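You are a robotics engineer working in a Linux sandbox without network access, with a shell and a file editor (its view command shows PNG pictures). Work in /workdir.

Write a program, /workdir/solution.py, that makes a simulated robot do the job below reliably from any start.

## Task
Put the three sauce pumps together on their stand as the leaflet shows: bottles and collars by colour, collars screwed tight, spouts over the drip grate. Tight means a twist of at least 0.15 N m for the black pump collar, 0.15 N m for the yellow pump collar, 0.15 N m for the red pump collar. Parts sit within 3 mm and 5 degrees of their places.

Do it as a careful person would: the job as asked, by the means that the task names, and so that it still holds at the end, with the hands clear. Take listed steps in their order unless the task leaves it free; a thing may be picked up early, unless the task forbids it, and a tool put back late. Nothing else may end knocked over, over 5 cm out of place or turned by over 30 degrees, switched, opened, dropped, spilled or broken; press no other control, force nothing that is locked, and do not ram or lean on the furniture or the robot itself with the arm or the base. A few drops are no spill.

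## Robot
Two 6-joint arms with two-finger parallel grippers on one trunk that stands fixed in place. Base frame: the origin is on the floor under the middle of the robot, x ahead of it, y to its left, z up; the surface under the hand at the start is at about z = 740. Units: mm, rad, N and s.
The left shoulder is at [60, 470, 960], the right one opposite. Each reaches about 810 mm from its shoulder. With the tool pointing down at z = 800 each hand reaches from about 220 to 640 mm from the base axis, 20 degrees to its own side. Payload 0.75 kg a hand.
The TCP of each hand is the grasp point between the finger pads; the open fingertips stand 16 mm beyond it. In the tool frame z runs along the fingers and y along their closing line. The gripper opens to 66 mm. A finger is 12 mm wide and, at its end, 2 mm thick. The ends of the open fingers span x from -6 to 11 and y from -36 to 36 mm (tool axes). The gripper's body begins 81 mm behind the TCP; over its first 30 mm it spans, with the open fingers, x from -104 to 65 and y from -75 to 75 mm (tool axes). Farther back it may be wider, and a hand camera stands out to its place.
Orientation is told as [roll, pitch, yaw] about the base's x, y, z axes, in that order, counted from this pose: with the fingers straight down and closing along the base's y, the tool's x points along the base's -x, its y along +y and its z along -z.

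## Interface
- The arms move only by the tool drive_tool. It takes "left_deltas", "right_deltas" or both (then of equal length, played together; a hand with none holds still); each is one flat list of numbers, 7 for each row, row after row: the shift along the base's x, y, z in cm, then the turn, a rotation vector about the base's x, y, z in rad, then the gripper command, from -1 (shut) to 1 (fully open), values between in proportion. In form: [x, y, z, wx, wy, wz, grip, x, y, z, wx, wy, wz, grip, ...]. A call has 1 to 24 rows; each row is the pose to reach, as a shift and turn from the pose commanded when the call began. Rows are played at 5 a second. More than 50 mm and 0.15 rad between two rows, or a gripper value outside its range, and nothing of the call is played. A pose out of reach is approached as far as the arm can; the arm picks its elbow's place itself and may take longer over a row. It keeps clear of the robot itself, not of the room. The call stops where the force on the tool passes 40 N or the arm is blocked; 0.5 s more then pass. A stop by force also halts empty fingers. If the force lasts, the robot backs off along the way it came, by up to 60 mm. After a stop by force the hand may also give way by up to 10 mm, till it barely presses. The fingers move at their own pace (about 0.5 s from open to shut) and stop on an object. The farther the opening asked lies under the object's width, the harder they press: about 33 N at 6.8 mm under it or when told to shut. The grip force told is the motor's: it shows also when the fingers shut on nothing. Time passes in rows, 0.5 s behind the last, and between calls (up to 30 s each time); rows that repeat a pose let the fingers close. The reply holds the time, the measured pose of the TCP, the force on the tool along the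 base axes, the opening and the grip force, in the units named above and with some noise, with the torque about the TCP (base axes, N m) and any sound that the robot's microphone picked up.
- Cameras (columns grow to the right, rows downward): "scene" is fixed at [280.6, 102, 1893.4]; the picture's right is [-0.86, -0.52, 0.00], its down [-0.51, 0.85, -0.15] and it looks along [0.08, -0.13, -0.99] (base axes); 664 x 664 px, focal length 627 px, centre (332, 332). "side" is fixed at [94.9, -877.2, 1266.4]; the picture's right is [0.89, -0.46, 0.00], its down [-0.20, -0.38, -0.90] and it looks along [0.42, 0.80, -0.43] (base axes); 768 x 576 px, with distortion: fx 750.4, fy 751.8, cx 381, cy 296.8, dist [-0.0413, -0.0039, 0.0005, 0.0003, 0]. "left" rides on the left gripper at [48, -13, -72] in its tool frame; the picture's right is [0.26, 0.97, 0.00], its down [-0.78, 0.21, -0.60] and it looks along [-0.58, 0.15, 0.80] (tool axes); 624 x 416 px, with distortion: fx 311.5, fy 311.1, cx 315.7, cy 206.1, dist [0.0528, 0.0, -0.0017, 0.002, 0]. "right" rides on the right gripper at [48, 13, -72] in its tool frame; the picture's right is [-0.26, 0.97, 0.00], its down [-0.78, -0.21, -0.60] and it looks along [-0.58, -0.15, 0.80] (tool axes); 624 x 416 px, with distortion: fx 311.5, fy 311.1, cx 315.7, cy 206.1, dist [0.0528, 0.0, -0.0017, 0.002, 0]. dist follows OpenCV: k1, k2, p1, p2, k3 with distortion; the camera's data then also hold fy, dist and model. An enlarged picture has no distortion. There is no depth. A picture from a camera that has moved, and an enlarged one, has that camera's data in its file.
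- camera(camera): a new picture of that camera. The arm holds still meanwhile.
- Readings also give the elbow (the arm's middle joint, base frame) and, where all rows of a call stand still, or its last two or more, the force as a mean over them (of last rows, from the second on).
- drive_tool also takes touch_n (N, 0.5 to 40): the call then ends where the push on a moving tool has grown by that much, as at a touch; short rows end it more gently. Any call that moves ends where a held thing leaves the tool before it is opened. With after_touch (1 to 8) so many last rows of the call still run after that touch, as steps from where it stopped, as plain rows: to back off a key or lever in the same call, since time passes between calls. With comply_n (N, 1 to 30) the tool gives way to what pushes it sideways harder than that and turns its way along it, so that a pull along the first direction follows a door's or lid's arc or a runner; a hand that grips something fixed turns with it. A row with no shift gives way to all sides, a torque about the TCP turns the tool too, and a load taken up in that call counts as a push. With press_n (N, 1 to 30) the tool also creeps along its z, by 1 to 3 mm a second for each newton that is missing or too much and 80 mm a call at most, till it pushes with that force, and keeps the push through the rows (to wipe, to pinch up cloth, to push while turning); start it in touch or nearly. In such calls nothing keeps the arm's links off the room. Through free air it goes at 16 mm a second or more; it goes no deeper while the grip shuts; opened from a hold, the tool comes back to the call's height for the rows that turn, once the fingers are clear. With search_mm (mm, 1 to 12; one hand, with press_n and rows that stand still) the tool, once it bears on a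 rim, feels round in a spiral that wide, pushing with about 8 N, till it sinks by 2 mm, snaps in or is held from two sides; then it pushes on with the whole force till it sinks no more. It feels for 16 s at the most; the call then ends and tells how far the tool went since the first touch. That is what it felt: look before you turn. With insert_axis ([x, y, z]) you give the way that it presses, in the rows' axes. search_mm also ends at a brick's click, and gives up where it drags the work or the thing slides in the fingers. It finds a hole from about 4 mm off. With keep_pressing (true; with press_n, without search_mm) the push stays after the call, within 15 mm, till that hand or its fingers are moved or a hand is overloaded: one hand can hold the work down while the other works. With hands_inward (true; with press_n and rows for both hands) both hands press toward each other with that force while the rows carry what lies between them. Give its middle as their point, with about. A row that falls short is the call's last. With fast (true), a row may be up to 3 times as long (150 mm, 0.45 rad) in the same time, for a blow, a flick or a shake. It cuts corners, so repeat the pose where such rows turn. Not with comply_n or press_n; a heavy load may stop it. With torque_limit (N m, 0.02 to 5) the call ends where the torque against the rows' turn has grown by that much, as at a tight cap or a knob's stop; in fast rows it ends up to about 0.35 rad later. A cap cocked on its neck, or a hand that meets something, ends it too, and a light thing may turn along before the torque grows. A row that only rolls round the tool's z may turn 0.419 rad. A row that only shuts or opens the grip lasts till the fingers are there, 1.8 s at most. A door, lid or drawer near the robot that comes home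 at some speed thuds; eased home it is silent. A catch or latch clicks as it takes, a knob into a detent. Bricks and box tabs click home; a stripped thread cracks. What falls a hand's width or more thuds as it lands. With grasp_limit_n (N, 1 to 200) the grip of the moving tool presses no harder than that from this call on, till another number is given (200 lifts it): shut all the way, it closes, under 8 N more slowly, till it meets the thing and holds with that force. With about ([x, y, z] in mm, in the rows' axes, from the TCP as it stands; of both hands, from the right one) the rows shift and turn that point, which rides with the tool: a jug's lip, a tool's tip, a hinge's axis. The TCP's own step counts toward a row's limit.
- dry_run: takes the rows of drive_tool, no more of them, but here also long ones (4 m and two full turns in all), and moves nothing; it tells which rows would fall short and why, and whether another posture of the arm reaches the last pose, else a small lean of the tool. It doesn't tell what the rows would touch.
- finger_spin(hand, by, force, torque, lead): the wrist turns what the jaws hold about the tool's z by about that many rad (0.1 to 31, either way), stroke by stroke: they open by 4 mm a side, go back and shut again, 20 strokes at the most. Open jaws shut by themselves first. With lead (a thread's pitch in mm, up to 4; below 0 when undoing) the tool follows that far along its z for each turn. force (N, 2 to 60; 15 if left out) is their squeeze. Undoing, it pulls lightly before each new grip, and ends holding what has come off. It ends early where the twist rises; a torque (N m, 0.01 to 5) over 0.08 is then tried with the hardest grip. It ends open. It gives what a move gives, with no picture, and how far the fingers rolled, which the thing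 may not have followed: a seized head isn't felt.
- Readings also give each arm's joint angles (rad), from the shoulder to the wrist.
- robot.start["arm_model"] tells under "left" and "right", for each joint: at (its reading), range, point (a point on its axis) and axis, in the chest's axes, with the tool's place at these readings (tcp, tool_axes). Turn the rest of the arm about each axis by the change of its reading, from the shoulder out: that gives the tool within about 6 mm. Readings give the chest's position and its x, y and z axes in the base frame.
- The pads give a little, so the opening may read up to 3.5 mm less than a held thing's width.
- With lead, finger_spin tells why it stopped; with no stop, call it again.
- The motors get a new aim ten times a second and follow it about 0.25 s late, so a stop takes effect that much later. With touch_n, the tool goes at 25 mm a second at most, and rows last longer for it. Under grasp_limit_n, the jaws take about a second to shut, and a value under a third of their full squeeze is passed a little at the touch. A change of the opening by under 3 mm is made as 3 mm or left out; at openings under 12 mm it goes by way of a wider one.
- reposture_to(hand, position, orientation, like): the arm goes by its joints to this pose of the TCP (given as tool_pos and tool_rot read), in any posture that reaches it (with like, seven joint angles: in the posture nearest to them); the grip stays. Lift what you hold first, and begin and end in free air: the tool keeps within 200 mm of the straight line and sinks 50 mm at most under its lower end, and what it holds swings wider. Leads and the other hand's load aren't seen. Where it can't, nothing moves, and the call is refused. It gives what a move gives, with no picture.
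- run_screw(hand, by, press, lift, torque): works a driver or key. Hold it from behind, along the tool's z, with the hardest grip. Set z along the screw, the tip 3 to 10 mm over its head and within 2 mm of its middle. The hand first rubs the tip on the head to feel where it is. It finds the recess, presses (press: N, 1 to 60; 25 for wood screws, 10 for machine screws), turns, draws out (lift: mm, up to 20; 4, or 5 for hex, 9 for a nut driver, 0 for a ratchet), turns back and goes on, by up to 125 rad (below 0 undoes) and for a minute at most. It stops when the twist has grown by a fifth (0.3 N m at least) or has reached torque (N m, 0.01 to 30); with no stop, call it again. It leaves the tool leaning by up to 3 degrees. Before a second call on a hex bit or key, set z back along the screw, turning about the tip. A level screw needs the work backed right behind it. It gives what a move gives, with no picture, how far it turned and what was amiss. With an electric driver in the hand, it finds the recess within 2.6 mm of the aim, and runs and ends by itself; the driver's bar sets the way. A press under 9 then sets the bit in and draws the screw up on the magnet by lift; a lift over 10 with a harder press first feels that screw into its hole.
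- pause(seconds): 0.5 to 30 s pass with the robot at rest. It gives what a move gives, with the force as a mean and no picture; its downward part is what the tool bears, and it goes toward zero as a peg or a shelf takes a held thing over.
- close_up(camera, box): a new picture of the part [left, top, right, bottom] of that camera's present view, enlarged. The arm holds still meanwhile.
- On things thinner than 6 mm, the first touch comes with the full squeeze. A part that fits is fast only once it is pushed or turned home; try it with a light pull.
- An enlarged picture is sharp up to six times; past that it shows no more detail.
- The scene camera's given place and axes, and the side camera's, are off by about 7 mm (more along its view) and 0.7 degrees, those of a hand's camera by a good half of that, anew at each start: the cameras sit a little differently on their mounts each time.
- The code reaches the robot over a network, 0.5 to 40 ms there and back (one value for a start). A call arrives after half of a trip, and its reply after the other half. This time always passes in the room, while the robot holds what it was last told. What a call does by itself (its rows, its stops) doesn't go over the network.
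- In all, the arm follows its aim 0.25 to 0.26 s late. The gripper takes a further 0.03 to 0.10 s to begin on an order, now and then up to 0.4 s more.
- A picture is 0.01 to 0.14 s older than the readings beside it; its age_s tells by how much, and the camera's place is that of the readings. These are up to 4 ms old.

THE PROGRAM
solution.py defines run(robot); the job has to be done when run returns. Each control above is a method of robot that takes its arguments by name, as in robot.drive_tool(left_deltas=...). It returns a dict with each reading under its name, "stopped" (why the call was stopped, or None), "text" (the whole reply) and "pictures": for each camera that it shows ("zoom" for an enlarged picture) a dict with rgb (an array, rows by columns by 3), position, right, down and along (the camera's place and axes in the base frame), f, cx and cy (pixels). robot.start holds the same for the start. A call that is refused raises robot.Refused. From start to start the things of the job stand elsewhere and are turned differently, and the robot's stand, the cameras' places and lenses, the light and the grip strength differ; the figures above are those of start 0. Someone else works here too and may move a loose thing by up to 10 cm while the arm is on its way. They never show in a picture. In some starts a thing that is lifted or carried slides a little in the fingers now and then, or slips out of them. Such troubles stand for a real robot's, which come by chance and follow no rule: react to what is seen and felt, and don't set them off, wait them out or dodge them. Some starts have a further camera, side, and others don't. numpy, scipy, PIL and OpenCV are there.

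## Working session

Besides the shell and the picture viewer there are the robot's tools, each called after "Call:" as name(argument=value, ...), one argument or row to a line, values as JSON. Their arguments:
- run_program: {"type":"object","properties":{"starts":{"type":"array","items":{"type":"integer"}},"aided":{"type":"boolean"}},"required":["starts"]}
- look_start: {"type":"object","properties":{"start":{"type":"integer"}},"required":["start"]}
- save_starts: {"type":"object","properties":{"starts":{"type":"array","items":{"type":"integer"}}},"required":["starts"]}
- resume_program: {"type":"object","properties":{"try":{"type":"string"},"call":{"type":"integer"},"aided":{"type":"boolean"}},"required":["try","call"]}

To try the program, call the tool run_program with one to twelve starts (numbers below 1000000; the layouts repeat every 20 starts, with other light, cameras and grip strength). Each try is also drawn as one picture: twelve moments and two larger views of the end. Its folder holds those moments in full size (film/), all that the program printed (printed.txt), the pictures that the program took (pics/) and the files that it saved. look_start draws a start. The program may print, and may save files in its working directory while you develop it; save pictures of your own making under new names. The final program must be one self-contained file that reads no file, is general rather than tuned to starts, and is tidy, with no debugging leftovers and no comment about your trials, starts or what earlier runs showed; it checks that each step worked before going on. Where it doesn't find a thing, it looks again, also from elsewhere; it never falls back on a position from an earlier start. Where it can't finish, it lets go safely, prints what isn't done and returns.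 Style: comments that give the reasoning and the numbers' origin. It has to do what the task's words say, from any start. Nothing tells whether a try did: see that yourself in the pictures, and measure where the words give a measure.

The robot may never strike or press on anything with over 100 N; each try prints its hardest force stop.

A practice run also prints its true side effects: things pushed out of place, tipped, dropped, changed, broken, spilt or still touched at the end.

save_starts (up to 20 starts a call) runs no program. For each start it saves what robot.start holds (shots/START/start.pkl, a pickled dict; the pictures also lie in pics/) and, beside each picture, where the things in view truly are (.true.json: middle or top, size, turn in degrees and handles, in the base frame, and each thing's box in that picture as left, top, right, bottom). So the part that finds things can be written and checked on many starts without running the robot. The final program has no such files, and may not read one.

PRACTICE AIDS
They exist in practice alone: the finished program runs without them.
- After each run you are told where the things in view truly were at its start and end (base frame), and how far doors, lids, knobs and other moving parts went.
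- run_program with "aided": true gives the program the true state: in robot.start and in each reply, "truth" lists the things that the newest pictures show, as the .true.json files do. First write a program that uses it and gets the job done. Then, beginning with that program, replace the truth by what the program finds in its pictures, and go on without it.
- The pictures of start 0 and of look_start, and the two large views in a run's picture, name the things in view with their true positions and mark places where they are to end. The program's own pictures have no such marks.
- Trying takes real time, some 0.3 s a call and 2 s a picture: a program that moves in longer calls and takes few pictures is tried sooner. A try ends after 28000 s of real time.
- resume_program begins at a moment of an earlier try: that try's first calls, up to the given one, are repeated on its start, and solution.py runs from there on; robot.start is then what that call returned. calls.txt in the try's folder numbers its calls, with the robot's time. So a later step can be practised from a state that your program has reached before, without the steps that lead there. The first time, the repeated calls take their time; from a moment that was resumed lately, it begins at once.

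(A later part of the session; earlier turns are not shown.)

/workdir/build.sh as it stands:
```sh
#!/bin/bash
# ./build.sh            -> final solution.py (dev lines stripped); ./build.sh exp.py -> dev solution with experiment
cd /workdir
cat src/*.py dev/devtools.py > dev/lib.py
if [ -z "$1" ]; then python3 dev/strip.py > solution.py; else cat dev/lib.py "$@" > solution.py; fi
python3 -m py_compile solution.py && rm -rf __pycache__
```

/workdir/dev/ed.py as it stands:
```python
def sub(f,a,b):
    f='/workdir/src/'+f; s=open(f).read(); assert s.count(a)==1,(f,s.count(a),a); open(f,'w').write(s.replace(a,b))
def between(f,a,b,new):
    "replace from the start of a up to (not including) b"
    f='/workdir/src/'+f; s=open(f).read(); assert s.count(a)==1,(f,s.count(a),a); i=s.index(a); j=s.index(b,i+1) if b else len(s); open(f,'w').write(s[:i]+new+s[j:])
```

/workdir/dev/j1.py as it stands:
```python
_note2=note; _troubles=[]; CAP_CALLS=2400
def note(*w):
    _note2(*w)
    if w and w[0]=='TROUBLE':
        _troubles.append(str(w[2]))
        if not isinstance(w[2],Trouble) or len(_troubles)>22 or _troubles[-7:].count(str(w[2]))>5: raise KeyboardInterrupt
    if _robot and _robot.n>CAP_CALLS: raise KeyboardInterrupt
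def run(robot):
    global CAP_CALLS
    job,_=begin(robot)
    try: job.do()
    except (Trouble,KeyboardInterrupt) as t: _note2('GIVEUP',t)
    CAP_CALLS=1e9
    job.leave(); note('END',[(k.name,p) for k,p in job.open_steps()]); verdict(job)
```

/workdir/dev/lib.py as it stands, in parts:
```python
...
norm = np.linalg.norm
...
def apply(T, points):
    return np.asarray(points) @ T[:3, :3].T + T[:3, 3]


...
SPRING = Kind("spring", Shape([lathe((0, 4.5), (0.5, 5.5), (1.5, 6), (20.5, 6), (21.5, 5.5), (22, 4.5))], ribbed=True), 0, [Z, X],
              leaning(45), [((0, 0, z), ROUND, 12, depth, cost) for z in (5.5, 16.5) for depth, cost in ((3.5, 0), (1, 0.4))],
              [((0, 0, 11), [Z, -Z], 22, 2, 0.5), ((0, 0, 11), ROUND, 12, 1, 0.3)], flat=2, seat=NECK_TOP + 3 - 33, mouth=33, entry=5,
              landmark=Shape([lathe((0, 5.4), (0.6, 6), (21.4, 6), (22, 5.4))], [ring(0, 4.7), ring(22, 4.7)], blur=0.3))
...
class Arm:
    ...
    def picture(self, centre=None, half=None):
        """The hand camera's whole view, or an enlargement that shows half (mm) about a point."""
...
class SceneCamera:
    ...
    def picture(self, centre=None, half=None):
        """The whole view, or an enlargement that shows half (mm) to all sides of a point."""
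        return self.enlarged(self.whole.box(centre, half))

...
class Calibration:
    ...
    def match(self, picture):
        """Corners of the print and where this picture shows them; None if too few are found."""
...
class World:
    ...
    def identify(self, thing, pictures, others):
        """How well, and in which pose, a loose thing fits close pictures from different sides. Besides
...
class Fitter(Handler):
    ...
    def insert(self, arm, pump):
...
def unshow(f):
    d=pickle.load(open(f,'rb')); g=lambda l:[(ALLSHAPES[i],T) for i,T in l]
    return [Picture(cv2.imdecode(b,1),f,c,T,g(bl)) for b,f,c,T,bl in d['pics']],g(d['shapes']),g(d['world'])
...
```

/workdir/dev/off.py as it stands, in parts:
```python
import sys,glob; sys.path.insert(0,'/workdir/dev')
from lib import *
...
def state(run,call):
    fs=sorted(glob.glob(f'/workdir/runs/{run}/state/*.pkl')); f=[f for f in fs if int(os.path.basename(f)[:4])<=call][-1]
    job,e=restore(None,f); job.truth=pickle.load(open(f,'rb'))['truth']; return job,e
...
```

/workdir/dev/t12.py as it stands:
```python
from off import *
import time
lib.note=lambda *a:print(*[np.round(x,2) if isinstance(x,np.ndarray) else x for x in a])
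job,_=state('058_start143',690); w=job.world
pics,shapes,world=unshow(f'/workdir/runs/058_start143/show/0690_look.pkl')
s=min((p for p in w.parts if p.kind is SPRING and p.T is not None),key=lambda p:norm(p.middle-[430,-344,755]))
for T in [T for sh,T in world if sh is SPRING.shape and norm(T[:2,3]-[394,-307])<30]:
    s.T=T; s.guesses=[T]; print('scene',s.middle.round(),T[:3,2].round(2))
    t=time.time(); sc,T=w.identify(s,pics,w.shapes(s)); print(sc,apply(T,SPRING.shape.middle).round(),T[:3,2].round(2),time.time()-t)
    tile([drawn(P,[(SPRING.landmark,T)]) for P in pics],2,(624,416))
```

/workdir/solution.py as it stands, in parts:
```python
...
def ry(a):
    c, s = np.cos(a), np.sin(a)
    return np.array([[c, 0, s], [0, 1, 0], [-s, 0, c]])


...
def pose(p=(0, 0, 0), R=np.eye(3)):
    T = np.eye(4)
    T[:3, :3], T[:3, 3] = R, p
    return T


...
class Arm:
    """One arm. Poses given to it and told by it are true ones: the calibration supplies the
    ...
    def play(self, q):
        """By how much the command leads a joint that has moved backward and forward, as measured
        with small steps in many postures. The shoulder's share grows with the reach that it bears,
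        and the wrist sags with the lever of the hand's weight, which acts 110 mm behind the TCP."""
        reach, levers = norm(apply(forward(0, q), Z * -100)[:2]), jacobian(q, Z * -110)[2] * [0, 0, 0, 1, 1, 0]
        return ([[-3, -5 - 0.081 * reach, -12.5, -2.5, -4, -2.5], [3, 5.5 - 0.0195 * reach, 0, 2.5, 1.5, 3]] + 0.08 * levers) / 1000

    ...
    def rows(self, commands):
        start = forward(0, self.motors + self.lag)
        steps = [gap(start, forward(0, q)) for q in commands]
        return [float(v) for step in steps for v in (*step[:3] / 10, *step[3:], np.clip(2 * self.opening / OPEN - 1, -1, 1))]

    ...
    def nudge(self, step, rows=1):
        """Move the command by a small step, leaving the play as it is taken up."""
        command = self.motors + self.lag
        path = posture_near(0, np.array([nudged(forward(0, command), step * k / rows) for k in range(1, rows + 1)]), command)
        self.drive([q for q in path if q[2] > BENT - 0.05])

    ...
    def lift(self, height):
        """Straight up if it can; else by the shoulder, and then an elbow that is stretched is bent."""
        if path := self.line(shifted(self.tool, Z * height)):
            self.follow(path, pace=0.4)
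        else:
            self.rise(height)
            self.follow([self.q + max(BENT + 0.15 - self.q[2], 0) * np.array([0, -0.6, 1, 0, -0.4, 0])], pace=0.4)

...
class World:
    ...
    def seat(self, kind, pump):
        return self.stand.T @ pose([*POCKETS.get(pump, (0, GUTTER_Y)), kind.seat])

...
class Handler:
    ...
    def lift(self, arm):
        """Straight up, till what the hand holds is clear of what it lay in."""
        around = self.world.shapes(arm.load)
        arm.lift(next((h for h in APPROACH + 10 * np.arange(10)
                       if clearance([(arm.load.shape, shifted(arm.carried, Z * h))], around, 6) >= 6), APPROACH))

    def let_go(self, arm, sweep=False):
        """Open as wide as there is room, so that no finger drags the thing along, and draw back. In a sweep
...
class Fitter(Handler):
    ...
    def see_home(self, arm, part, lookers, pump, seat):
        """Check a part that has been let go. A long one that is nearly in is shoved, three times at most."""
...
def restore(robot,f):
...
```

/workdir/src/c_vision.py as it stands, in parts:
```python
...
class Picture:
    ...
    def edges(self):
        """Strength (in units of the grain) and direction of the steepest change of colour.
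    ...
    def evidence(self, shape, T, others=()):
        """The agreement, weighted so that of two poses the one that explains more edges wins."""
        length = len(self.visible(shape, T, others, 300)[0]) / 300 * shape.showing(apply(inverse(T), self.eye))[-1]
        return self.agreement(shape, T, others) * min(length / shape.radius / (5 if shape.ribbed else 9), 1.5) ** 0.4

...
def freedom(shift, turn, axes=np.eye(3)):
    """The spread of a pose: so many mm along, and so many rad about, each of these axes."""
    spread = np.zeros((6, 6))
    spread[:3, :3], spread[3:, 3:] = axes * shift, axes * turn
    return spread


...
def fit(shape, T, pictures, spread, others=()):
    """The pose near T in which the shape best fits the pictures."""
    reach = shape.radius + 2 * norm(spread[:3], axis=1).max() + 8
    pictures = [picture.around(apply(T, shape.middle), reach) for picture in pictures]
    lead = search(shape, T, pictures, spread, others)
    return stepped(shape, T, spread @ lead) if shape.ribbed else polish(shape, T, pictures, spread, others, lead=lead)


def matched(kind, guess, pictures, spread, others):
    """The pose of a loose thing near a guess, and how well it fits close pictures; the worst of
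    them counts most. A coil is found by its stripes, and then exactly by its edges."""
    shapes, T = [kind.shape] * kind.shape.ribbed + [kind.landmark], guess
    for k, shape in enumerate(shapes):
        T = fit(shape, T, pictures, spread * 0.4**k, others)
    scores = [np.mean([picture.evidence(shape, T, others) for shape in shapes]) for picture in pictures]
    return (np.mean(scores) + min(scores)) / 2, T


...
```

```bash
cd /workdir; cat dev/t14.out; grep -v "register\|locate\|resync" runs/062_start150/log.txt | tr -s ' ' | cut -c1-170
```

```text
(np.float64(0.44), 760, 5, 0, [391.3, -308.9, 754.5])
(np.float64(0.4), 750, 0, -5, [392.6, -309.3, 751.6])
(np.float64(0.4), 750, 0, 0, [392.6, -309.5, 752.0])
(np.float64(0.4), 755, -5, -5, [392.7, -309.3, 752.6])
(np.float64(0.39), 745, 0, 0, [392.3, -309.6, 750.9])
(np.float64(0.39), 745, 5, -5, [392.5, -309.6, 751.0])
(np.float64(0.39), 745, 5, 5, [392.4, -309.7, 750.6])
(np.float64(0.39), 750, -5, -5, [392.6, -309.5, 751.6])
(np.float64(0.39), 750, -5, 0, [392.6, -309.5, 751.7])
(np.float64(0.39), 750, -5, 5, [392.6, -309.4, 751.7])
(np.float64(0.39), 750, 0, 5, [392.6, -309.4, 752.0])
(np.float64(0.39), 750, 5, -5, [392.6, -309.5, 751.3])
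(np.float64(0.39), 750, 5, 0, [392.6, -309.3, 751.7])
(np.float64(0.39), 750, 5, 5, [392.6, -309.4, 751.6])
[array([ 396., -378.,  914.]), array([ 416., -236.,  912.])]
[1380 t1959 c1] check head spout red 0.55 0.1 3.7 TRUE [([-85.1, -2.2, 127.0], -1.0, 6), ([-1.1, -2.0, 127.0], -2.0, 6), ([86.6, -1.6, 128.0], 1.0, 3)]
[1381 t1959 c2] check head spout yellow 0.54 2.5 5.9 TRUE [([-85.1, -2.2, 127.0], -1.0, 6), ([-1.1, -2.0, 127.0], -2.0, 6), ([86.6, -1.6, 128.0], 1.0, 3)]
[1382 t1959 c2] check head spout black 0.56 0.7 6.7 TRUE [([-85.1, -2.2, 127.0], -1.0, 6), ([-1.1, -2.0, 127.0], -2.0, 6), ([86.6, -1.6, 128.0], 1.0, 3)]
[1385 t1967 c3] cap 0.65 [2.08] 0.0
[1394 t1977 c3] pushed -20.0 False [-0.79 0.59 0.01] 14.2
[1399 t1985 c3] check head spout red 0.54 0.1 3.6 TRUE [([-84.3, -1.7, 129.0], 3.0, 2), ([-1.1, -2.0, 127.0], -2.0, 6), ([86.6, -1.6, 128.0], 1.0, 3)]
[1400 t1985 c4] check head spout yellow 0.55 2.5 6.0 TRUE [([-84.3, -1.7, 129.0], 3.0, 2), ([-1.1, -2.0, 127.0], -2.0, 6), ([86.6, -1.6, 128.0], 1.0, 3)]
[1401 t1985 c5] check head spout black 0.57 -2.8 1.6 TRUE [([-84.3, -1.7, 129.0], 3.0, 2), ([-1.1, -2.0, 127.0], -2.0, 6), ([86.6, -1.6, 128.0], 1.0, 3)]
[1404 t1994 c5] cap 0.74 [0.22] 0.04
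[1413 t2004 c5] pushed -19.5 False [0.33 0.12 0.11] 14.2
[1418 t2013 c6] check head spout red 0.55 0.0 3.6 TRUE [([-82.9, -1.9, 129.0], 3.0, 2), ([-0.2, -1.4, 130.0], -1.0, 1), ([86.0, -0.8, 128.0], 1.0, 3)]
[1419 t2013 c6] check head spout yellow 0.56 1.8 0.9 TRUE [([-82.9, -1.9, 129.0], 3.0, 2), ([-0.2, -1.4, 130.0], -1.0, 1), ([86.0, -0.8, 128.0], 1.0, 3)]
[1420 t2013 c7] check head spout black 0.59 -2.8 2.4 TRUE [([-82.9, -1.9, 129.0], 3.0, 2), ([-0.2, -1.4, 130.0], -1.0, 1), ([86.0, -0.8, 128.0], 1.0, 3)]
[1422 t2017 c7] END []
```

View /workdir/pics/a.png

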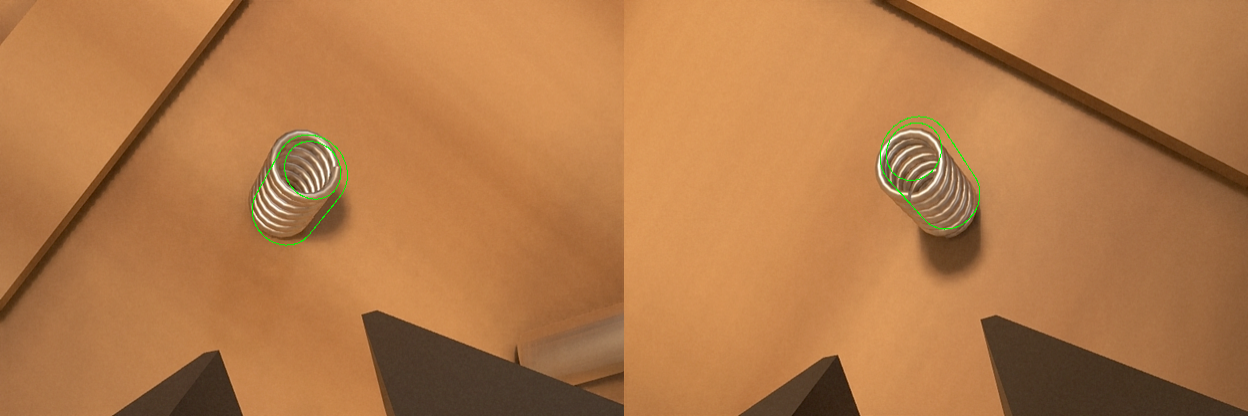

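```bash
cd /workdir; cat > dev/e_d.py <<'EOF'
import sys; sys.path.insert(0,'/workdir/dev')
from ed import *
sub('c_vision.py','''    them counts most. A coil is found by its stripes, and then exactly by its edges."""''','''    them counts most. A coil is found by its stripes, and then exactly by its edges. These are so
    fine that each picture may shift it a little, for two postures of the arm disagree by up to 4 mm."""''')
sub('c_vision.py','''    scores = [np.mean([picture.evidence(shape, T, others) for shape in shapes]) for picture in pictures]
''','''    poses = [fit(kind.landmark, T, [picture], freedom(1.2, 0.001), others) if kind.shape.ribbed and pictures[1:] else T for picture in pictures]
    scores = [np.mean([picture.evidence(shape, own, others) for shape in shapes]) for picture, own in zip(pictures, poses)]
''')
EOF
python3 dev/e_d.py; ./build.sh dev/j1.py; cd dev; python3 t12.py > t12.out &
cat > t15.py <<'EOF'
from off import *
import time,re
fs=[]
for r in sorted(glob.glob('/workdir/runs/058_*'))[int(sys.argv[1])::2][:4]:
    for l in open(r+'/log.txt'):
        m=re.match(r'\[(\d+) .*\] look spring \w+ \d ([\d.]+)',l)
        if m: fs.append((r,int(m[1]),m[2]))
for r,c,old in fs[::2]:
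    job,_=state(os.path.basename(r),c); w=job.world
    pics,shapes,world=unshow(f'{r}/show/{c:04d}_look.pkl'); T0=shapes[0][1]
    s=[p for p in w.parts if p.kind is SPRING and not p.fitted][0]
    s.T=min((T for sh,T in world if sh is SPRING.shape),key=lambda T:norm((T-T0)[:3,3])); s.guesses=[s.T]
    t=time.time(); sc,T=w.identify(s,pics,[x for x in world if x[1] is not s.T])
    print(r[-3:],c,old,round(sc,2),(apply(T,SPRING.shape.middle)-apply(T0,SPRING.shape.middle)).round(1),T0[:3,2].round(2),T[:3,2].round(2),round(time.time()-t),flush=True)
EOF
timeout 70 python3 t15.py 0 > t15a.out & timeout 70 python3 t15.py 1 > t15b.out; wait; cat t12.out t15a.out t15b.out
```

```text
scene [ 394. -304.  754.] [ 0.11 -0.99 -0.03]
  identify [0.65 0.65 0.65 0.64 0.64 0.64 0.53 0.53]
0.6517224437494542 [ 391. -309.  755.] [ 0. -0.  1.] 8.631369829177856
142 583 0.63 0.72 [ 0.3 -0.2  0.1] [ 0. -0.  1.] [ 0. -0.  1.] 8
142 679 0.68 0.7 [-0.1 -1.3  0.1] [-0.99  0.12  0.  ] [-0.99  0.13  0.02] 7
147 619 0.72 0.78 [-0.  -0.   0.2] [ 0. -0.  1.] [-0.  0.  1.] 6
150 621 0.7 0.74 [0.  0.  0.1] [-0. -0.  1.] [-0. -0.  1.] 6
150 728 0.55 0.7 [0. 0. 0.] [-0.  0.  1.] [-0.  0.  1.] 6
143 630 0.4 0.66 [3.3 1.1 1.8] [-0.91  0.41 -0.  ] [ 0. -0.  1.] 7
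143 690 0.43 0.65 [-2.7 -2.   3.2] [-0.2  -0.61  0.76] [ 0. -0.  1.] 6
149 618 0.67 0.72 [ 0.1 -0.1 -0.5] [ 0. -0.  1.] [-0.  0.  1.] 6
149 699 0.6 0.63 [ 1.1 -0.2 -0.8] [0.09 1.   0.  ] [ 0.04  1.   -0.  ] 6
151 149 0.76 0.76 [0. 0. 0.] [ 0. -0.  1.] [ 0. -0.  1.] 6
151 679 0.75 0.76 [0. 0. 0.] [-0.  0.  1.] [-0.  0.  1.] 5
151 778 0.75 0.77 [-0.3 -0.1  0.1] [-0.04 -0.01  1.  ] [-0. -0.  1.] 5
154 739 0.55 0.55 [0. 0. 0.] [-1.    0.06 -0.  ] [-1.    0.06 -0.  ] 5
```

```bash
cd /workdir; sed -i 's/CAP_CALLS=2400/CAP_CALLS=2150/' dev/j1.py; ./build.sh dev/j1.py; python3 -m pyflakes solution.py 2>/dev/null | head; cp -r src old/src_063; cd dev; cat > t16.py <<'EOF'
from off import *
lib.note=lambda *a:print(*a); lib.show=lambda *a:None
f=sorted(glob.glob('/workdir/runs/058_start159/state/*_in.pkl'))[1]
job,e=restore(None,f)
def drive(self,c,opening=None,**o):
    if not len(c): return
    self.rows(c); self.lag=self.play(self.q).mean(0); self.motors=c[-1]-self.lag; self.opening=self.opening if opening is None else opening; self.width=self.opening or 10
    self.reply={self.hand+'_wrist_force':[0,0,0],self.hand+'_torque':[0,0,0],'stopped':None,'t':0}
Arm.drive=drive; Arm.make_sure=lambda s:None
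arm=job.arms[e['arm']]; part=arm.load; seat=e['seat']; print(part.name)
job.pictures_of=lambda *a:[]
L=iter([seat@pose([1,0,2.5],ry(0.03)),seat@pose([0,0,2.5],ry(-0.03)),seat]); job.locate=lambda part,*a:(next(L),0.5)
job.let_go(arm,sweep=True); job.see_home(arm,part,[],None,seat); print(part.fitted,part.done)
arm.nudge(np.r_[0,0,2,0,0,0.],rows=3); arm.motors=np.array([0.3,1.0,0.25,0,1.0,0]); arm.line=lambda T:None; arm.lift(30); print(arm.q)
EOF
python3 t16.py
```

```text
grate
check grate 0.5 [ 0.82 -0.57  2.5   0.98  1.4  -0.  ]
  seated 5.7 1.1
  shoved 1.5 10 [ 1.02  1.01 -1.26]
check grate 0.5 [ 0.    0.    2.5  -0.98 -1.4   0.  ]
  seated 5.7 0.2
  shoved -2.5 10 [-4.44  2.62 -8.14]
check grate 0.5 [0. 0. 0. 0. 0. 0.]
  seated 0.0 0.0
True True
[ 0.29  0.76  0.52  0.02  0.9  -0.03]
```

Call:
run_program(
  starts=[160,161,163,164,165,166,168,170,172,173,175,179],
)

```text
start 160: the program ran to its end; ended at 2389 s after 1594 calls; force stops 0; side effects: none; picture: runs/063_start160/film.png
truly, at the start (base frame, mm): sauce stand middle [502.0, 7.0, 757.0], turned -91.0 degrees; black sauce bottle middle [572.0, 291.0, 799.0], turned -92.0 degrees; pump barrel middle [642.0, -202.0, 754.0], turned -56.0 degrees; pump spring middle [430.0, -352.0, 759.0], turned -127.0 degrees; pump head middle [379.0, -163.0, 752.0], turned -61.0 degrees; yellow sauce bottle middle [664.0, 252.0, 795.0], turned -102.0 degrees; pump barrel middle [623.0, -329.0, 757.0], turned -71.0 degrees; pump spring middle [280.0, -244.0, 746.0], turned -83.0 degrees; pump head middle [312.0, -326.0, 752.0], turned 69.0 degrees; red sauce bottle middle [599.0, 379.0, 799.0], turned 132.0 degrees; pump barrel middle [612.0, -424.0, 758.0], turned 17.0 degrees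; pump spring middle [324.0, -268.0, 759.0], turned -80.0 degrees; pump head middle [448.0, -262.0, 755.0], turned 173.0 degrees; drip gutter middle [429.0, 344.0, 756.0], turned 91.0 degrees; drip grate middle [351.0, 300.0, 758.0], turned -92.0 degrees; black pump collar middle [491.0, 181.0, 760.0], turned -15.0 degrees
truly, at the end (base frame, mm): sauce stand middle [364.0, -36.0, 757.0], turned -90.0 degrees; black sauce bottle middle [393.0, 50.0, 797.0], turned -180.0 degrees; pump barrel middle [393.0, 50.0, 804.0], turned -154.0 degrees; pump spring middle [393.0, -34.0, 829.0], turned -92.0 degrees; pump head middle [358.0, -135.0, 773.0], turned 81.0 degrees; yellow sauce bottle middle [394.0, -35.0, 797.0], turned -180.0 degrees; pump barrel middle [394.0, -120.0, 804.0], turned -151.0 degrees; pump spring middle [393.0, -120.0, 829.0], turned 29.0 degrees; pump head middle [363.0, 49.0, 868.0], turned -89.0 degrees; red sauce bottle middle [394.0, -121.0, 797.0], turned 0.0 degrees; pump barrel middle [393.0, -35.0, 804.0], turned 90.0 degrees; pump spring middle [393.0, 51.0, 829.0], turned 82.0 degrees; pump head middle [363.0, -36.0, 869.0], turned -89.0 degrees; drip gutter middle [322.0, -35.0, 754.0], turned -90.0 degrees; drip grate middle [323.0, -35.0, 767.0], turned 90.0 degrees; black pump collar middle [393.0, 50.0, 849.0], turned -65.0 degrees
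fit_part: the yellow collar is not where it was seen
fit_part: the head has not stayed where it was put
fit_part: the head is not where it was seen
fit_part: the head is not where it was seen
fit_part: the head is not where it was seen
fit_part: the head is not where it was seen
fit_part: the head is not where it was seen
fit_part: the head is not where it was seen

start 161: the program ran to its end; ended at 2605 s after 2186 calls; force stops 0; side effects: none; picture: runs/063_start161/film.png
truly, at the start (base frame, mm): sauce stand middle [460.0, 23.0, 757.0], turned -9.0 degrees; black sauce bottle middle [591.0, 286.0, 799.0], turned 15.0 degrees; pump barrel middle [618.0, -262.0, 757.0], turned -164.0 degrees; pump spring middle [399.0, -286.0, 759.0], turned 9.0 degrees; pump head middle [337.0, -145.0, 749.0], turned -119.0 degrees; yellow sauce bottle middle [594.0, 181.0, 799.0], turned -147.0 degrees; pump barrel middle [610.0, -159.0, 749.0], turned 73.0 degrees; pump spring middle [456.0, -187.0, 759.0], turned 24.0 degrees; pump head middle [308.0, -239.0, 751.0], turned 42.0 degrees; red sauce bottle middle [638.0, 396.0, 799.0], turned 50.0 degrees; pump barrel middle [542.0, -380.0, 788.0], turned 101.0 degrees; pump spring middle [411.0, -203.0, 759.0], turned -137.0 degrees; pump head middle [429.0, -375.0, 755.0], turned -60.0 degrees; drip gutter middle [426.0, 297.0, 756.0], turned -91.0 degrees; drip grate middle [314.0, 306.0, 756.0], turned 90.0 degrees; black pump collar middle [494.0, 211.0, 760.0], turned -91.0 degrees
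truly, at the end (base frame, mm): sauce stand middle [391.0, 76.0, 757.0], turned -8.0 degrees; black sauce bottle middle [311.0, 116.0, 797.0], turned -98.0 degrees; pump barrel middle [479.0, 93.0, 804.0], turned -39.0 degrees; pump spring middle [310.0, 117.0, 829.0], turned 139.0 degrees; pump head middle [421.0, 92.0, 847.0], turned 63.0 degrees; yellow sauce bottle middle [395.0, 105.0, 797.0], turned -98.0 degrees; pump barrel middle [395.0, 105.0, 804.0], turned 106.0 degrees; pump spring middle [479.0, 92.0, 829.0], turned 105.0 degrees; pump head middle [308.0, 86.0, 868.0], turned -5.0 degrees; red sauce bottle middle [480.0, 93.0, 797.0], turned 82.0 degrees; pump barrel middle [310.0, 116.0, 804.0], turned -71.0 degrees; pump spring middle [344.0, 69.0, 757.0], turned -138.0 degrees; pump head middle [390.0, -59.0, 747.0], turned -92.0 degrees; drip gutter middle [385.0, 35.0, 754.0], turned -8.0 degrees; drip grate middle [384.0, 35.0, 767.0], turned -8.0 degrees; black pump collar middle [311.0, 116.0, 849.0], turned -100.0 degrees
fit_part: the spring is not where it was seen
fit_part: the right arm cannot go straight to [393. 101. 899.]
fit_part: the spring cannot be put in as it is held
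fit_part: the spring cannot be put in as it is held
fit_part: the spring has not stayed where it was put
fit_part: the head has not stayed where it was put
fit_part: the head does not go in

start 163: the program ran to its end; ended at 2573 s after 1730 calls; force stops 0; side effects: none; picture: runs/063_start163/film.png
truly, at the start (base frame, mm): sauce stand middle [500.0, -10.0, 757.0], turned -90.0 degrees; black sauce bottle middle [662.0, 308.0, 795.0], turned -145.0 degrees; pump barrel middle [542.0, -200.0, 759.0], turned 156.0 degrees; pump spring middle [436.0, -330.0, 759.0], turned 63.0 degrees; pump head middle [493.0, -276.0, 761.0], turned 89.0 degrees; yellow sauce bottle middle [578.0, 189.0, 799.0], turned -82.0 degrees; pump barrel middle [651.0, -234.0, 749.0], turned -162.0 degrees; pump spring middle [394.0, -158.0, 751.0], turned 155.0 degrees; pump head middle [331.0, -99.0, 747.0], turned 140.0 degrees; red sauce bottle middle [564.0, 354.0, 799.0], turned 67.0 degrees; pump barrel middle [662.0, -290.0, 753.0], turned -96.0 degrees; pump spring middle [309.0, -213.0, 759.0], turned 61.0 degrees; pump head middle [429.0, -433.0, 755.0], turned -37.0 degrees; drip gutter middle [415.0, 320.0, 756.0], turned -93.0 degrees; drip grate middle [323.0, 322.0, 758.0], turned 90.0 degrees; black pump collar middle [480.0, 232.0, 760.0], turned -93.0 degrees
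truly, at the end (base frame, mm): sauce stand middle [372.0, 39.0, 757.0], turned -94.0 degrees; black sauce bottle middle [407.0, 121.0, 797.0], turned 86.0 degrees; pump barrel middle [401.0, 36.0, 804.0], turned 143.0 degrees; pump spring middle [396.0, -48.0, 829.0], turned 1.0 degrees; pump head middle [366.0, -45.0, 869.0], turned -96.0 degrees; yellow sauce bottle middle [401.0, 37.0, 797.0], turned 175.0 degrees; pump barrel middle [395.0, -49.0, 804.0], turned -90.0 degrees; pump spring middle [401.0, 37.0, 829.0], turned 107.0 degrees; pump head middle [377.0, 123.0, 869.0], turned -93.0 degrees; red sauce bottle middle [396.0, -48.0, 797.0], turned -3.0 degrees; pump barrel middle [407.0, 122.0, 804.0], turned 117.0 degrees; pump spring middle [407.0, 122.0, 829.0], turned -37.0 degrees; pump head middle [371.0, 39.0, 868.0], turned -93.0 degrees; drip gutter middle [329.0, 43.0, 754.0], turned 86.0 degrees; drip grate middle [330.0, 43.0, 767.0], turned -94.0 degrees; black pump collar middle [407.0, 121.0, 849.0], turned -113.0 degrees
fit_part: the gutter is not down in its place
fit_part: the gutter is not down in its place
fit_part: the gutter has slipped: the fingers are at 0.0 mm
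fit_part: the barrel is not where it was seen
fit_part: the spring is not down in its place
fit_part: the spring is not where it was seen
fit_part: the head is not where it was seen

start 164: the program ran to its end; ended at 2457 s after 1636 calls; force stops 0; side effects: none; picture: runs/063_start164/film.png
truly, at the start (base frame, mm): sauce stand middle [517.0, 104.0, 757.0], turned -178.0 degrees; black sauce bottle middle [662.0, 380.0, 799.0], turned 143.0 degrees; pump barrel middle [683.0, -148.0, 752.0], turned -27.0 degrees; pump spring middle [480.0, -317.0, 759.0], turned -109.0 degrees; pump head middle [350.0, -52.0, 747.0], turned 24.0 degrees; yellow sauce bottle middle [585.0, 279.0, 799.0], turned -87.0 degrees; pump barrel middle [669.0, -238.0, 757.0], turned -42.0 degrees; pump spring middle [352.0, -231.0, 759.0], turned -168.0 degrees; pump head middle [446.0, -196.0, 755.0], turned 37.0 degrees; red sauce bottle middle [643.0, 477.0, 799.0], turned 149.0 degrees; pump barrel middle [632.0, -341.0, 758.0], turned -12.0 degrees; pump spring middle [459.0, -33.0, 751.0], turned 89.0 degrees; pump head middle [526.0, -330.0, 755.0], turned -40.0 degrees; drip gutter middle [459.0, 405.0, 756.0], turned -97.0 degrees; drip grate middle [392.0, 413.0, 758.0], turned -97.0 degrees; black pump collar middle [504.0, 288.0, 760.0], turned 81.0 degrees
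truly, at the end (base frame, mm): sauce stand middle [431.0, 161.0, 757.0], turned -179.0 degrees; black sauce bottle middle [517.0, 134.0, 797.0], turned -179.0 degrees; pump barrel middle [347.0, 130.0, 804.0], turned -95.0 degrees; pump spring middle [346.0, 130.0, 829.0], turned 140.0 degrees; pump head middle [518.0, 164.0, 868.0], turned 178.0 degrees; yellow sauce bottle middle [432.0, 132.0, 797.0], turned -89.0 degrees; pump barrel middle [516.0, 133.0, 804.0], turned -178.0 degrees; pump spring middle [432.0, 132.0, 829.0], turned 117.0 degrees; pump head middle [429.0, 162.0, 869.0], turned -175.0 degrees; red sauce bottle middle [347.0, 130.0, 797.0], turned 91.0 degrees; pump barrel middle [432.0, 132.0, 804.0], turned 32.0 degrees; pump spring middle [517.0, 132.0, 829.0], turned 90.0 degrees; pump head middle [348.0, 160.0, 869.0], turned 178.0 degrees; drip gutter middle [431.0, 203.0, 754.0], turned -179.0 degrees; drip grate middle [432.0, 202.0, 767.0], turned 1.0 degrees; black pump collar middle [517.0, 134.0, 849.0], turned 52.0 degrees
prepare: the right arm fell short
fit_part: the barrel is not where it was seen
fit_part: the barrel is not where it was seen
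fit_part: the barrel is not where it was seen
fit_part: the fingers shut to 0.0 mm on the barrel, not to 27.0
fit_part: the head is not where it was seen
fit_part: the head has slipped: the fingers are at 0.0 mm

start 165: the program ran to its end; ended at 2424 s after 1713 calls; force stops 1, the hardest at 40 N; side effects: none; picture: runs/063_start165/film.png
truly, at the start (base frame, mm): sauce stand middle [497.0, -22.0, 757.0], turned -91.0 degrees; black sauce bottle middle [651.0, 333.0, 795.0], turned -136.0 degrees; pump barrel middle [605.0, -419.0, 758.0], turned 22.0 degrees; pump spring middle [336.0, -131.0, 751.0], turned 105.0 degrees; pump head middle [494.0, -397.0, 775.0], turned -168.0 degrees; yellow sauce bottle middle [609.0, 223.0, 799.0], turned 4.0 degrees; pump barrel middle [644.0, -335.0, 749.0], turned -2.0 degrees; pump spring middle [502.0, -185.0, 759.0], turned 91.0 degrees; pump head middle [397.0, -405.0, 757.0], turned -82.0 degrees; red sauce bottle middle [558.0, 398.0, 799.0], turned -89.0 degrees; pump barrel middle [641.0, -255.0, 753.0], turned 103.0 degrees; pump spring middle [444.0, -262.0, 759.0], turned -35.0 degrees; pump head middle [362.0, -183.0, 753.0], turned -116.0 degrees; drip gutter middle [404.0, 311.0, 756.0], turned -89.0 degrees; drip grate middle [337.0, 311.0, 758.0], turned -89.0 degrees; black pump collar middle [478.0, 248.0, 760.0], turned -176.0 degrees
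truly, at the end (base frame, mm): sauce stand middle [376.0, 33.0, 757.0], turned -93.0 degrees; black sauce bottle middle [409.0, 117.0, 797.0], turned -94.0 degrees; pump barrel middle [409.0, 116.0, 804.0], turned 85.0 degrees; pump spring middle [399.0, -53.0, 829.0], turned 81.0 degrees; pump head middle [378.0, 117.0, 868.0], turned -92.0 degrees; yellow sauce bottle middle [405.0, 32.0, 797.0], turned -93.0 degrees; pump barrel middle [404.0, 32.0, 804.0], turned 25.0 degrees; pump spring middle [405.0, 32.0, 829.0], turned 77.0 degrees; pump head middle [374.0, 33.0, 869.0], turned -92.0 degrees; red sauce bottle middle [400.0, -53.0, 797.0], turned 87.0 degrees; pump barrel middle [400.0, -52.0, 804.0], turned 85.0 degrees; pump spring middle [408.0, 117.0, 829.0], turned 111.0 degrees; pump head middle [370.0, -49.0, 870.0], turned -96.0 degrees; drip gutter middle [333.0, 37.0, 754.0], turned 87.0 degrees; drip grate middle [333.0, 36.0, 767.0], turned 87.0 degrees; black pump collar middle [409.0, 117.0, 849.0], turned 148.0 degrees
fit_part: the spring is not down in its place
fit_part: the red collar lies cocked on its neck
fit_part: stopped in row 1 (right hand): the force on the tool passed its limit at 40 N (the readings are from after the stop); the commanded pose is now the measured one

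start 166: the program ran to its end; ended at 2334 s after 1592 calls; force stops 0; side effects: none; picture: runs/063_start166/film.png
truly, at the start (base frame, mm): sauce stand middle [476.0, -9.0, 757.0], turned 18.0 degrees; black sauce bottle middle [564.0, 300.0, 799.0], turned -93.0 degrees; pump barrel middle [643.0, -316.0, 755.0], turned 35.0 degrees; pump spring middle [461.0, -158.0, 751.0], turned 125.0 degrees; pump head middle [338.0, -424.0, 753.0], turned -8.0 degrees; yellow sauce bottle middle [613.0, 208.0, 799.0], turned -128.0 degrees; pump barrel middle [607.0, -237.0, 757.0], turned 16.0 degrees; pump spring middle [292.0, -281.0, 751.0], turned -80.0 degrees; pump head middle [455.0, -310.0, 777.0], turned -90.0 degrees; red sauce bottle middle [653.0, 334.0, 795.0], turned -114.0 degrees; pump barrel middle [571.0, -336.0, 782.0], turned 68.0 degrees; pump spring middle [409.0, -351.0, 759.0], turned -50.0 degrees; pump head middle [455.0, -395.0, 777.0], turned -90.0 degrees; drip gutter middle [409.0, 309.0, 756.0], turned -93.0 degrees; drip grate middle [342.0, 313.0, 758.0], turned -93.0 degrees; black pump collar middle [496.0, 202.0, 760.0], turned 85.0 degrees
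truly, at the end (base frame, mm): sauce stand middle [397.0, 49.0, 757.0], turned 18.0 degrees; black sauce bottle middle [307.0, 51.0, 797.0], turned -162.0 degrees; pump barrel middle [469.0, 103.0, 804.0], turned -164.0 degrees; pump spring middle [387.0, 77.0, 829.0], turned 105.0 degrees; pump head middle [479.0, 74.0, 868.0], turned 20.0 degrees; yellow sauce bottle middle [389.0, 77.0, 797.0], turned -163.0 degrees; pump barrel middle [388.0, 77.0, 804.0], turned -134.0 degrees; pump spring middle [468.0, 103.0, 829.0], turned 41.0 degrees; pump head middle [398.0, 47.0, 867.0], turned 18.0 degrees; red sauce bottle middle [469.0, 103.0, 797.0], turned -162.0 degrees; pump barrel middle [307.0, 51.0, 804.0], turned -11.0 degrees; pump spring middle [307.0, 52.0, 829.0], turned -69.0 degrees; pump head middle [317.0, 22.0, 867.0], turned 19.0 degrees; drip gutter middle [409.0, 8.0, 754.0], turned -162.0 degrees; drip grate middle [408.0, 9.0, 767.0], turned -162.0 degrees; black pump collar middle [307.0, 51.0, 849.0], turned -14.0 degrees
fit_part: the black bottle is not where it was seen

start 168: the program ran to its end; ended at 2785 s after 1938 calls; force stops 0; side effects: none; picture: runs/063_start168/film.png
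truly, at the start (base frame, mm): sauce stand middle [516.0, 35.0, 757.0], turned -97.0 degrees; black sauce bottle middle [659.0, 328.0, 799.0], turned -162.0 degrees; pump barrel middle [656.0, -234.0, 757.0], turned -152.0 degrees; pump spring middle [498.0, -140.0, 759.0], turned -84.0 degrees; pump head middle [350.0, -173.0, 753.0], turned 56.0 degrees; yellow sauce bottle middle [646.0, 223.0, 799.0], turned 105.0 degrees; pump barrel middle [683.0, -377.0, 753.0], turned 127.0 degrees; pump spring middle [392.0, -117.0, 751.0], turned -15.0 degrees; pump head middle [436.0, -246.0, 755.0], turned 6.0 degrees; red sauce bottle middle [699.0, 460.0, 796.0], turned 52.0 degrees; pump barrel middle [633.0, -311.0, 757.0], turned 18.0 degrees; pump spring middle [431.0, -190.0, 759.0], turned 68.0 degrees; pump head middle [492.0, -354.0, 777.0], turned -89.0 degrees; drip gutter middle [460.0, 340.0, 756.0], turned -90.0 degrees; drip grate middle [382.0, 282.0, 758.0], turned 86.0 degrees; black pump collar middle [526.0, 221.0, 760.0], turned -94.0 degrees
truly, at the end (base frame, mm): sauce stand middle [390.0, 46.0, 757.0], turned -95.0 degrees; black sauce bottle middle [427.0, 128.0, 797.0], turned 175.0 degrees; pump barrel middle [411.0, -40.0, 804.0], turned -126.0 degrees; pump spring middle [420.0, 44.0, 829.0], turned -102.0 degrees; pump head middle [381.0, -39.0, 870.0], turned -93.0 degrees; yellow sauce bottle middle [419.0, 44.0, 797.0], turned -5.0 degrees; pump barrel middle [420.0, 44.0, 804.0], turned 48.0 degrees; pump spring middle [411.0, -40.0, 829.0], turned -12.0 degrees; pump head middle [389.0, 47.0, 868.0], turned -96.0 degrees; red sauce bottle middle [411.0, -41.0, 797.0], turned -5.0 degrees; pump barrel middle [427.0, 128.0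, 804.0], turned 55.0 degrees; pump spring middle [426.0, 128.0, 829.0], turned 27.0 degrees; pump head middle [397.0, 131.0, 869.0], turned -96.0 degrees; drip gutter middle [348.0, 49.0, 754.0], turned 85.0 degrees; drip grate middle [349.0, 48.0, 767.0], turned -95.0 degrees; black pump collar middle [427.0, 128.0, 849.0], turned -59.0 degrees
fit_part: the black collar is not where it was seen
fit_part: the black collar lies cocked on its neck
fit_part: no hand can take the yellow collar as it lies
fit_part: the red collar is not where it was seen
fit_part: the red collar is not where it was seen

start 170: the program ran to its end; ended at 1966 s after 1395 calls; force stops 0; side effects: none; picture: runs/063_start170/film.png
truly, at the start (base frame, mm): sauce stand middle [437.0, 41.0, 757.0], turned -125.0 degrees; black sauce bottle middle [597.0, 331.0, 799.0], turned 86.0 degrees; pump barrel middle [607.0, -383.0, 757.0], turned 180.0 degrees; pump spring middle [437.0, -298.0, 759.0], turned -129.0 degrees; pump head middle [466.0, -178.0, 777.0], turned -89.0 degrees; yellow sauce bottle middle [619.0, 212.0, 799.0], turned 134.0 degrees; pump barrel middle [596.0, -261.0, 757.0], turned 175.0 degrees; pump spring middle [349.0, -324.0, 759.0], turned -84.0 degrees; pump head middle [449.0, -231.0, 755.0], turned -141.0 degrees; red sauce bottle middle [545.0, 448.0, 799.0], turned 103.0 degrees; pump barrel middle [649.0, -214.0, 753.0], turned 135.0 degrees; pump spring middle [300.0, -324.0, 751.0], turned -9.0 degrees; pump head middle [464.0, -421.0, 751.0], turned -39.0 degrees; drip gutter middle [422.0, 407.0, 756.0], turned -89.0 degrees; drip grate middle [343.0, 340.0, 758.0], turned -90.0 degrees; black pump collar middle [430.0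, 243.0, 760.0], turned 20.0 degrees
truly, at the end (base frame, mm): sauce stand middle [387.0, 52.0, 757.0], turned -124.0 degrees; black sauce bottle middle [460.0, 106.0, 797.0], turned 56.0 degrees; pump barrel middle [459.0, 106.0, 804.0], turned -90.0 degrees; pump spring middle [459.0, 106.0, 829.0], turned 179.0 degrees; pump head middle [435.0, 124.0, 868.0], turned -124.0 degrees; yellow sauce bottle middle [412.0, 35.0, 797.0], turned 146.0 degrees; pump barrel middle [411.0, 35.0, 804.0], turned 176.0 degrees; pump spring middle [411.0, 35.0, 829.0], turned 144.0 degrees; pump head middle [387.0, 53.0, 868.0], turned -126.0 degrees; red sauce bottle middle [364.0, -35.0, 797.0], turned 56.0 degrees; pump barrel middle [364.0, -35.0, 804.0], turned 32.0 degrees; pump spring middle [363.0, -35.0, 829.0], turned 60.0 degrees; pump head middle [338.0, -18.0, 868.0], turned -122.0 degrees; drip gutter middle [351.0, 75.0, 754.0], turned -124.0 degrees; drip grate middle [350.0, 75.0, 767.0], turned -124.0 degrees; black pump collar middle [460.0, 106.0, 849.0], turned -1.0 degrees
fit_part: the spring is not down in its place

start 172: the program ran to its end; ended at 2260 s after 1562 calls; force stops 0; side effects: none; picture: runs/063_start172/film.png
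truly, at the start (base frame, mm): sauce stand middle [492.0, -12.0, 757.0], turned 23.0 degrees; black sauce bottle middle [565.0, 290.0, 799.0], turned -90.0 degrees; pump barrel middle [655.0, -387.0, 753.0], turned -97.0 degrees; pump spring middle [297.0, -224.0, 746.0], turned -90.0 degrees; pump head middle [404.0, -188.0, 750.0], turned 159.0 degrees; yellow sauce bottle middle [661.0, 257.0, 795.0], turned 21.0 degrees; pump barrel middle [634.0, -276.0, 752.0], turned -42.0 degrees; pump spring middle [337.0, -405.0, 759.0], turned -22.0 degrees; pump head middle [430.0, -319.0, 755.0], turned -76.0 degrees; red sauce bottle middle [648.0, 408.0, 795.0], turned -177.0 degrees; pump barrel middle [654.0, -320.0, 753.0], turned 124.0 degrees; pump spring middle [320.0, -348.0, 759.0], turned 150.0 degrees; pump head middle [428.0, -382.0, 755.0], turned 102.0 degrees; drip gutter middle [410.0, 290.0, 756.0], turned -90.0 degrees; drip grate middle [343.0, 290.0, 758.0], turned -90.0 degrees; black pump collar middle [480.0, 205.0, 760.0], turned -90.0 degrees
truly, at the end (base frame, mm): sauce stand middle [395.0, 32.0, 757.0], turned 23.0 degrees; black sauce bottle middle [305.0, 25.0, 797.0], turned -67.0 degrees; pump barrel middle [305.0, 25.0, 804.0], turned -125.0 degrees; pump spring middle [384.0, 60.0, 829.0], turned -55.0 degrees; pump head middle [475.0, 66.0, 869.0], turned 27.0 degrees; yellow sauce bottle middle [384.0, 59.0, 797.0], turned -158.0 degrees; pump barrel middle [384.0, 59.0, 804.0], turned 59.0 degrees; pump spring middle [461.0, 92.0, 829.0], turned -98.0 degrees; pump head middle [397.0, 31.0, 868.0], turned 25.0 degrees; red sauce bottle middle [462.0, 93.0, 797.0], turned 113.0 degrees; pump barrel middle [462.0, 93.0,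 804.0], turned -157.0 degrees; pump spring middle [305.0, 26.0, 829.0], turned 104.0 degrees; pump head middle [318.0, -2.0, 869.0], turned 24.0 degrees; drip gutter middle [413.0, -6.0, 754.0], turned -157.0 degrees; drip grate middle [414.0, -5.0, 767.0], turned -157.0 degrees; black pump collar middle [305.0, 25.0, 849.0], turned -82.0 degrees
fit_part: the black collar has not stayed where it was put
fit_part: the black collar is not where it was seen
fit_part: the black collar is not where it was seen

start 173: the program ran to its end; ended at 2502 s after 1697 calls; force stops 0; side effects: none; picture: runs/063_start173/film.png
truly, at the start (base frame, mm): sauce stand middle [531.0, 98.0, 757.0], turned -92.0 degrees; black sauce bottle middle [701.0, 349.0, 795.0], turned 72.0 degrees; pump barrel middle [625.0, -129.0, 794.0], turned 164.0 degrees; pump spring middle [416.0, -86.0, 759.0], turned -179.0 degrees; pump head middle [537.0, -276.0, 759.0], turned 61.0 degrees; yellow sauce bottle middle [659.0, 192.0, 767.0], turned -95.0 degrees; pump barrel middle [671.0, -122.0, 752.0], turned 86.0 degrees; pump spring middle [360.0, -284.0, 759.0], turned -145.0 degrees; pump head middle [459.0, -237.0, 755.0], turned 1.0 degrees; red sauce bottle middle [615.0, 504.0, 799.0], turned -27.0 degrees; pump barrel middle [709.0, -269.0, 749.0], turned 5.0 degrees; pump spring middle [453.0, -170.0, 759.0], turned 160.0 degrees; pump head middle [373.0, -213.0, 753.0], turned -74.0 degrees; drip gutter middle [456.0, 441.0, 756.0], turned 93.0 degrees; drip grate middle [393.0, 390.0, 758.0], turned -90.0 degrees; black pump collar middle [519.0, 328.0, 760.0], turned 30.0 degrees
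truly, at the end (base frame, mm): sauce stand middle [375.0, 111.0, 757.0], turned -90.0 degrees; black sauce bottle middle [404.0, 196.0, 797.0], turned 180.0 degrees; pump barrel middle [404.0, 196.0, 804.0], turned -122.0 degrees; pump spring middle [405.0, 112.0, 829.0], turned 84.0 degrees; pump head middle [374.0, 26.0, 868.0], turned -89.0 degrees; yellow sauce bottle middle [404.0, 111.0, 797.0], turned 90.0 degrees; pump barrel middle [404.0, 26.0, 804.0], turned 90.0 degrees; pump spring middle [404.0, 26.0, 829.0], turned -62.0 degrees; pump head middle [374.0, 195.0, 868.0], turned -89.0 degrees; red sauce bottle middle [404.0, 26.0, 797.0], turned -90.0 degrees; pump barrel middle [404.0, 112.0, 804.0], turned -61.0 degrees; pump spring middle [404.0, 196.0, 829.0], turned -63.0 degrees; pump head middle [373.0, 110.0, 868.0], turned -88.0 degrees; drip gutter middle [332.0, 110.0, 754.0], turned 90.0 degrees; drip grate middle [331.0, 110.0, 767.0], turned -90.0 degrees; black pump collar middle [404.0, 196.0, 849.0], turned 0.0 degrees
fit_part: the fingers shut to 0.0 mm on the yellow bottle, not to 29.0
fit_part: the fingers shut to 0.0 mm on the yellow bottle, not to 29.0
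fit_part: the right arm fell short
fit_part: the right arm cannot go straight to [405. 110. 897.]
fit_part: the spring cannot be put in as it is held
fit_part: the spring cannot be put in as it is held
fit_part: the right arm cannot go straight to [404.  22. 900.]
fit_part: the fingers slipped off the collar

start 175: the program ran to its end; ended at 1866 s after 1296 calls; force stops 0; side effects: none; picture: runs/063_start175/film.png
truly, at the start (base frame, mm): sauce stand middle [500.0, -10.0, 757.0], turned -90.0 degrees; black sauce bottle middle [652.0, 348.0, 795.0], turned -76.0 degrees; pump barrel middle [585.0, -406.0, 758.0], turned -11.0 degrees; pump spring middle [487.0, -194.0, 759.0], turned 114.0 degrees; pump head middle [359.0, -163.0, 751.0], turned -130.0 degrees; yellow sauce bottle middle [622.0, 159.0, 799.0], turned -113.0 degrees; pump barrel middle [629.0, -397.0, 753.0], turned 134.0 degrees; pump spring middle [374.0, -240.0, 759.0], turned -132.0 degrees; pump head middle [444.0, -319.0, 777.0], turned -87.0 degrees; red sauce bottle middle [562.0, 393.0, 799.0], turned 7.0 degrees; pump barrel middle [643.0, -339.0, 753.0], turned -88.0 degrees; pump spring middle [380.0, -331.0, 759.0], turned -10.0 degrees; pump head middle [457.0, -439.0, 752.0], turned -54.0 degrees; drip gutter middle [410.0, 290.0, 756.0], turned -90.0 degrees; drip grate middle [340.0, 324.0, 758.0], turned 98.0 degrees; black pump collar middle [495.0, 227.0, 760.0], turned -121.0 degrees
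truly, at the end (base frame, mm): sauce stand middle [381.0, -42.0, 757.0], turned -92.0 degrees; black sauce bottle middle [413.0, 42.0, 797.0], turned 178.0 degrees; pump barrel middle [410.0, -42.0, 804.0], turned 51.0 degrees; pump spring middle [412.0, 42.0, 829.0], turned 121.0 degrees; pump head middle [380.0, -43.0, 869.0], turned -89.0 degrees; yellow sauce bottle middle [410.0, -42.0, 797.0], turned 178.0 degrees; pump barrel middle [406.0, -127.0, 804.0], turned -123.0 degrees; pump spring middle [410.0, -42.0, 829.0], turned -118.0 degrees; pump head middle [382.0, 44.0, 869.0], turned -92.0 degrees; red sauce bottle middle [407.0, -127.0, 797.0], turned -3.0 degrees; pump barrel middle [412.0, 42.0, 804.0], turned 93.0 degrees; pump spring middle [406.0, -127.0, 829.0], turned -11.0 degrees; pump head middle [377.0, -127.0, 869.0], turned -91.0 degrees; drip gutter middle [338.0, -39.0, 754.0], turned 88.0 degrees; drip grate middle [339.0, -38.0, 767.0], turned -92.0 degrees; black pump collar middle [413.0, 43.0, 849.0], turned -144.0 degrees

start 179: the program ran to its end; ended at 2492 s after 1644 calls; force stops 0; side effects: none; picture: runs/063_start179/film.png
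truly, at the start (base frame, mm): sauce stand middle [419.0, 148.0, 757.0], turned -35.0 degrees; black sauce bottle middle [654.0, 431.0, 795.0], turned 56.0 degrees; pump barrel middle [646.0, -191.0, 753.0], turned 82.0 degrees; pump spring middle [389.0, -15.0, 751.0], turned -7.0 degrees; pump head middle [487.0, -60.0, 755.0], turned -144.0 degrees; yellow sauce bottle middle [563.0, 357.0, 799.0], turned -87.0 degrees; pump barrel middle [641.0, -114.0, 753.0], turned 131.0 degrees; pump spring middle [316.0, -209.0, 759.0], turned 85.0 degrees; pump head middle [413.0, -49.0, 753.0], turned -178.0 degrees; red sauce bottle middle [776.0, 496.0, 791.0], turned -59.0 degrees; pump barrel middle [636.0, -36.0, 749.0], turned -12.0 degrees; pump spring middle [292.0, -265.0, 751.0], turned -171.0 degrees; pump head middle [455.0, -245.0, 777.0], turned -90.0 degrees; drip gutter middle [404.0, 435.0, 756.0], turned -87.0 degrees; drip grate middle [337.0, 432.0, 758.0], turned -87.0 degrees; black pump collar middle [478.0, 353.0, 760.0], turned -87.0 degrees
truly, at the end (base frame, mm): sauce stand middle [419.0, 148.0, 757.0], turned -35.0 degrees; black sauce bottle middle [366.0, 220.0, 797.0], turned -125.0 degrees; pump barrel middle [365.0, 220.0, 804.0], turned 116.0 degrees; pump spring middle [506.0, 125.0, 829.0], turned 149.0 degrees; pump head middle [489.0, 98.0, 868.0], turned -34.0 degrees; yellow sauce bottle middle [436.0, 172.0, 797.0], turned -125.0 degrees; pump barrel middle [437.0, 172.0, 804.0], turned 150.0 degrees; pump spring middle [365.0, 221.0, 829.0], turned 25.0 degrees; pump head middle [348.0, 196.0, 868.0], turned -36.0 degrees; red sauce bottle middle [506.0, 124.0, 797.0], turned -35.0 degrees; pump barrel middle [506.0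, 124.0, 804.0], turned 52.0 degrees; pump spring middle [437.0, 172.0, 829.0], turned 101.0 degrees; pump head middle [418.0, 148.0, 869.0], turned -36.0 degrees; drip gutter middle [395.0, 111.0, 754.0], turned -35.0 degrees; drip grate middle [396.0, 110.0, 767.0], turned -35.0 degrees; black pump collar middle [366.0, 220.0, 849.0], turned -118.0 degrees
fit_part: the yellow bottle is not where it was seen
```

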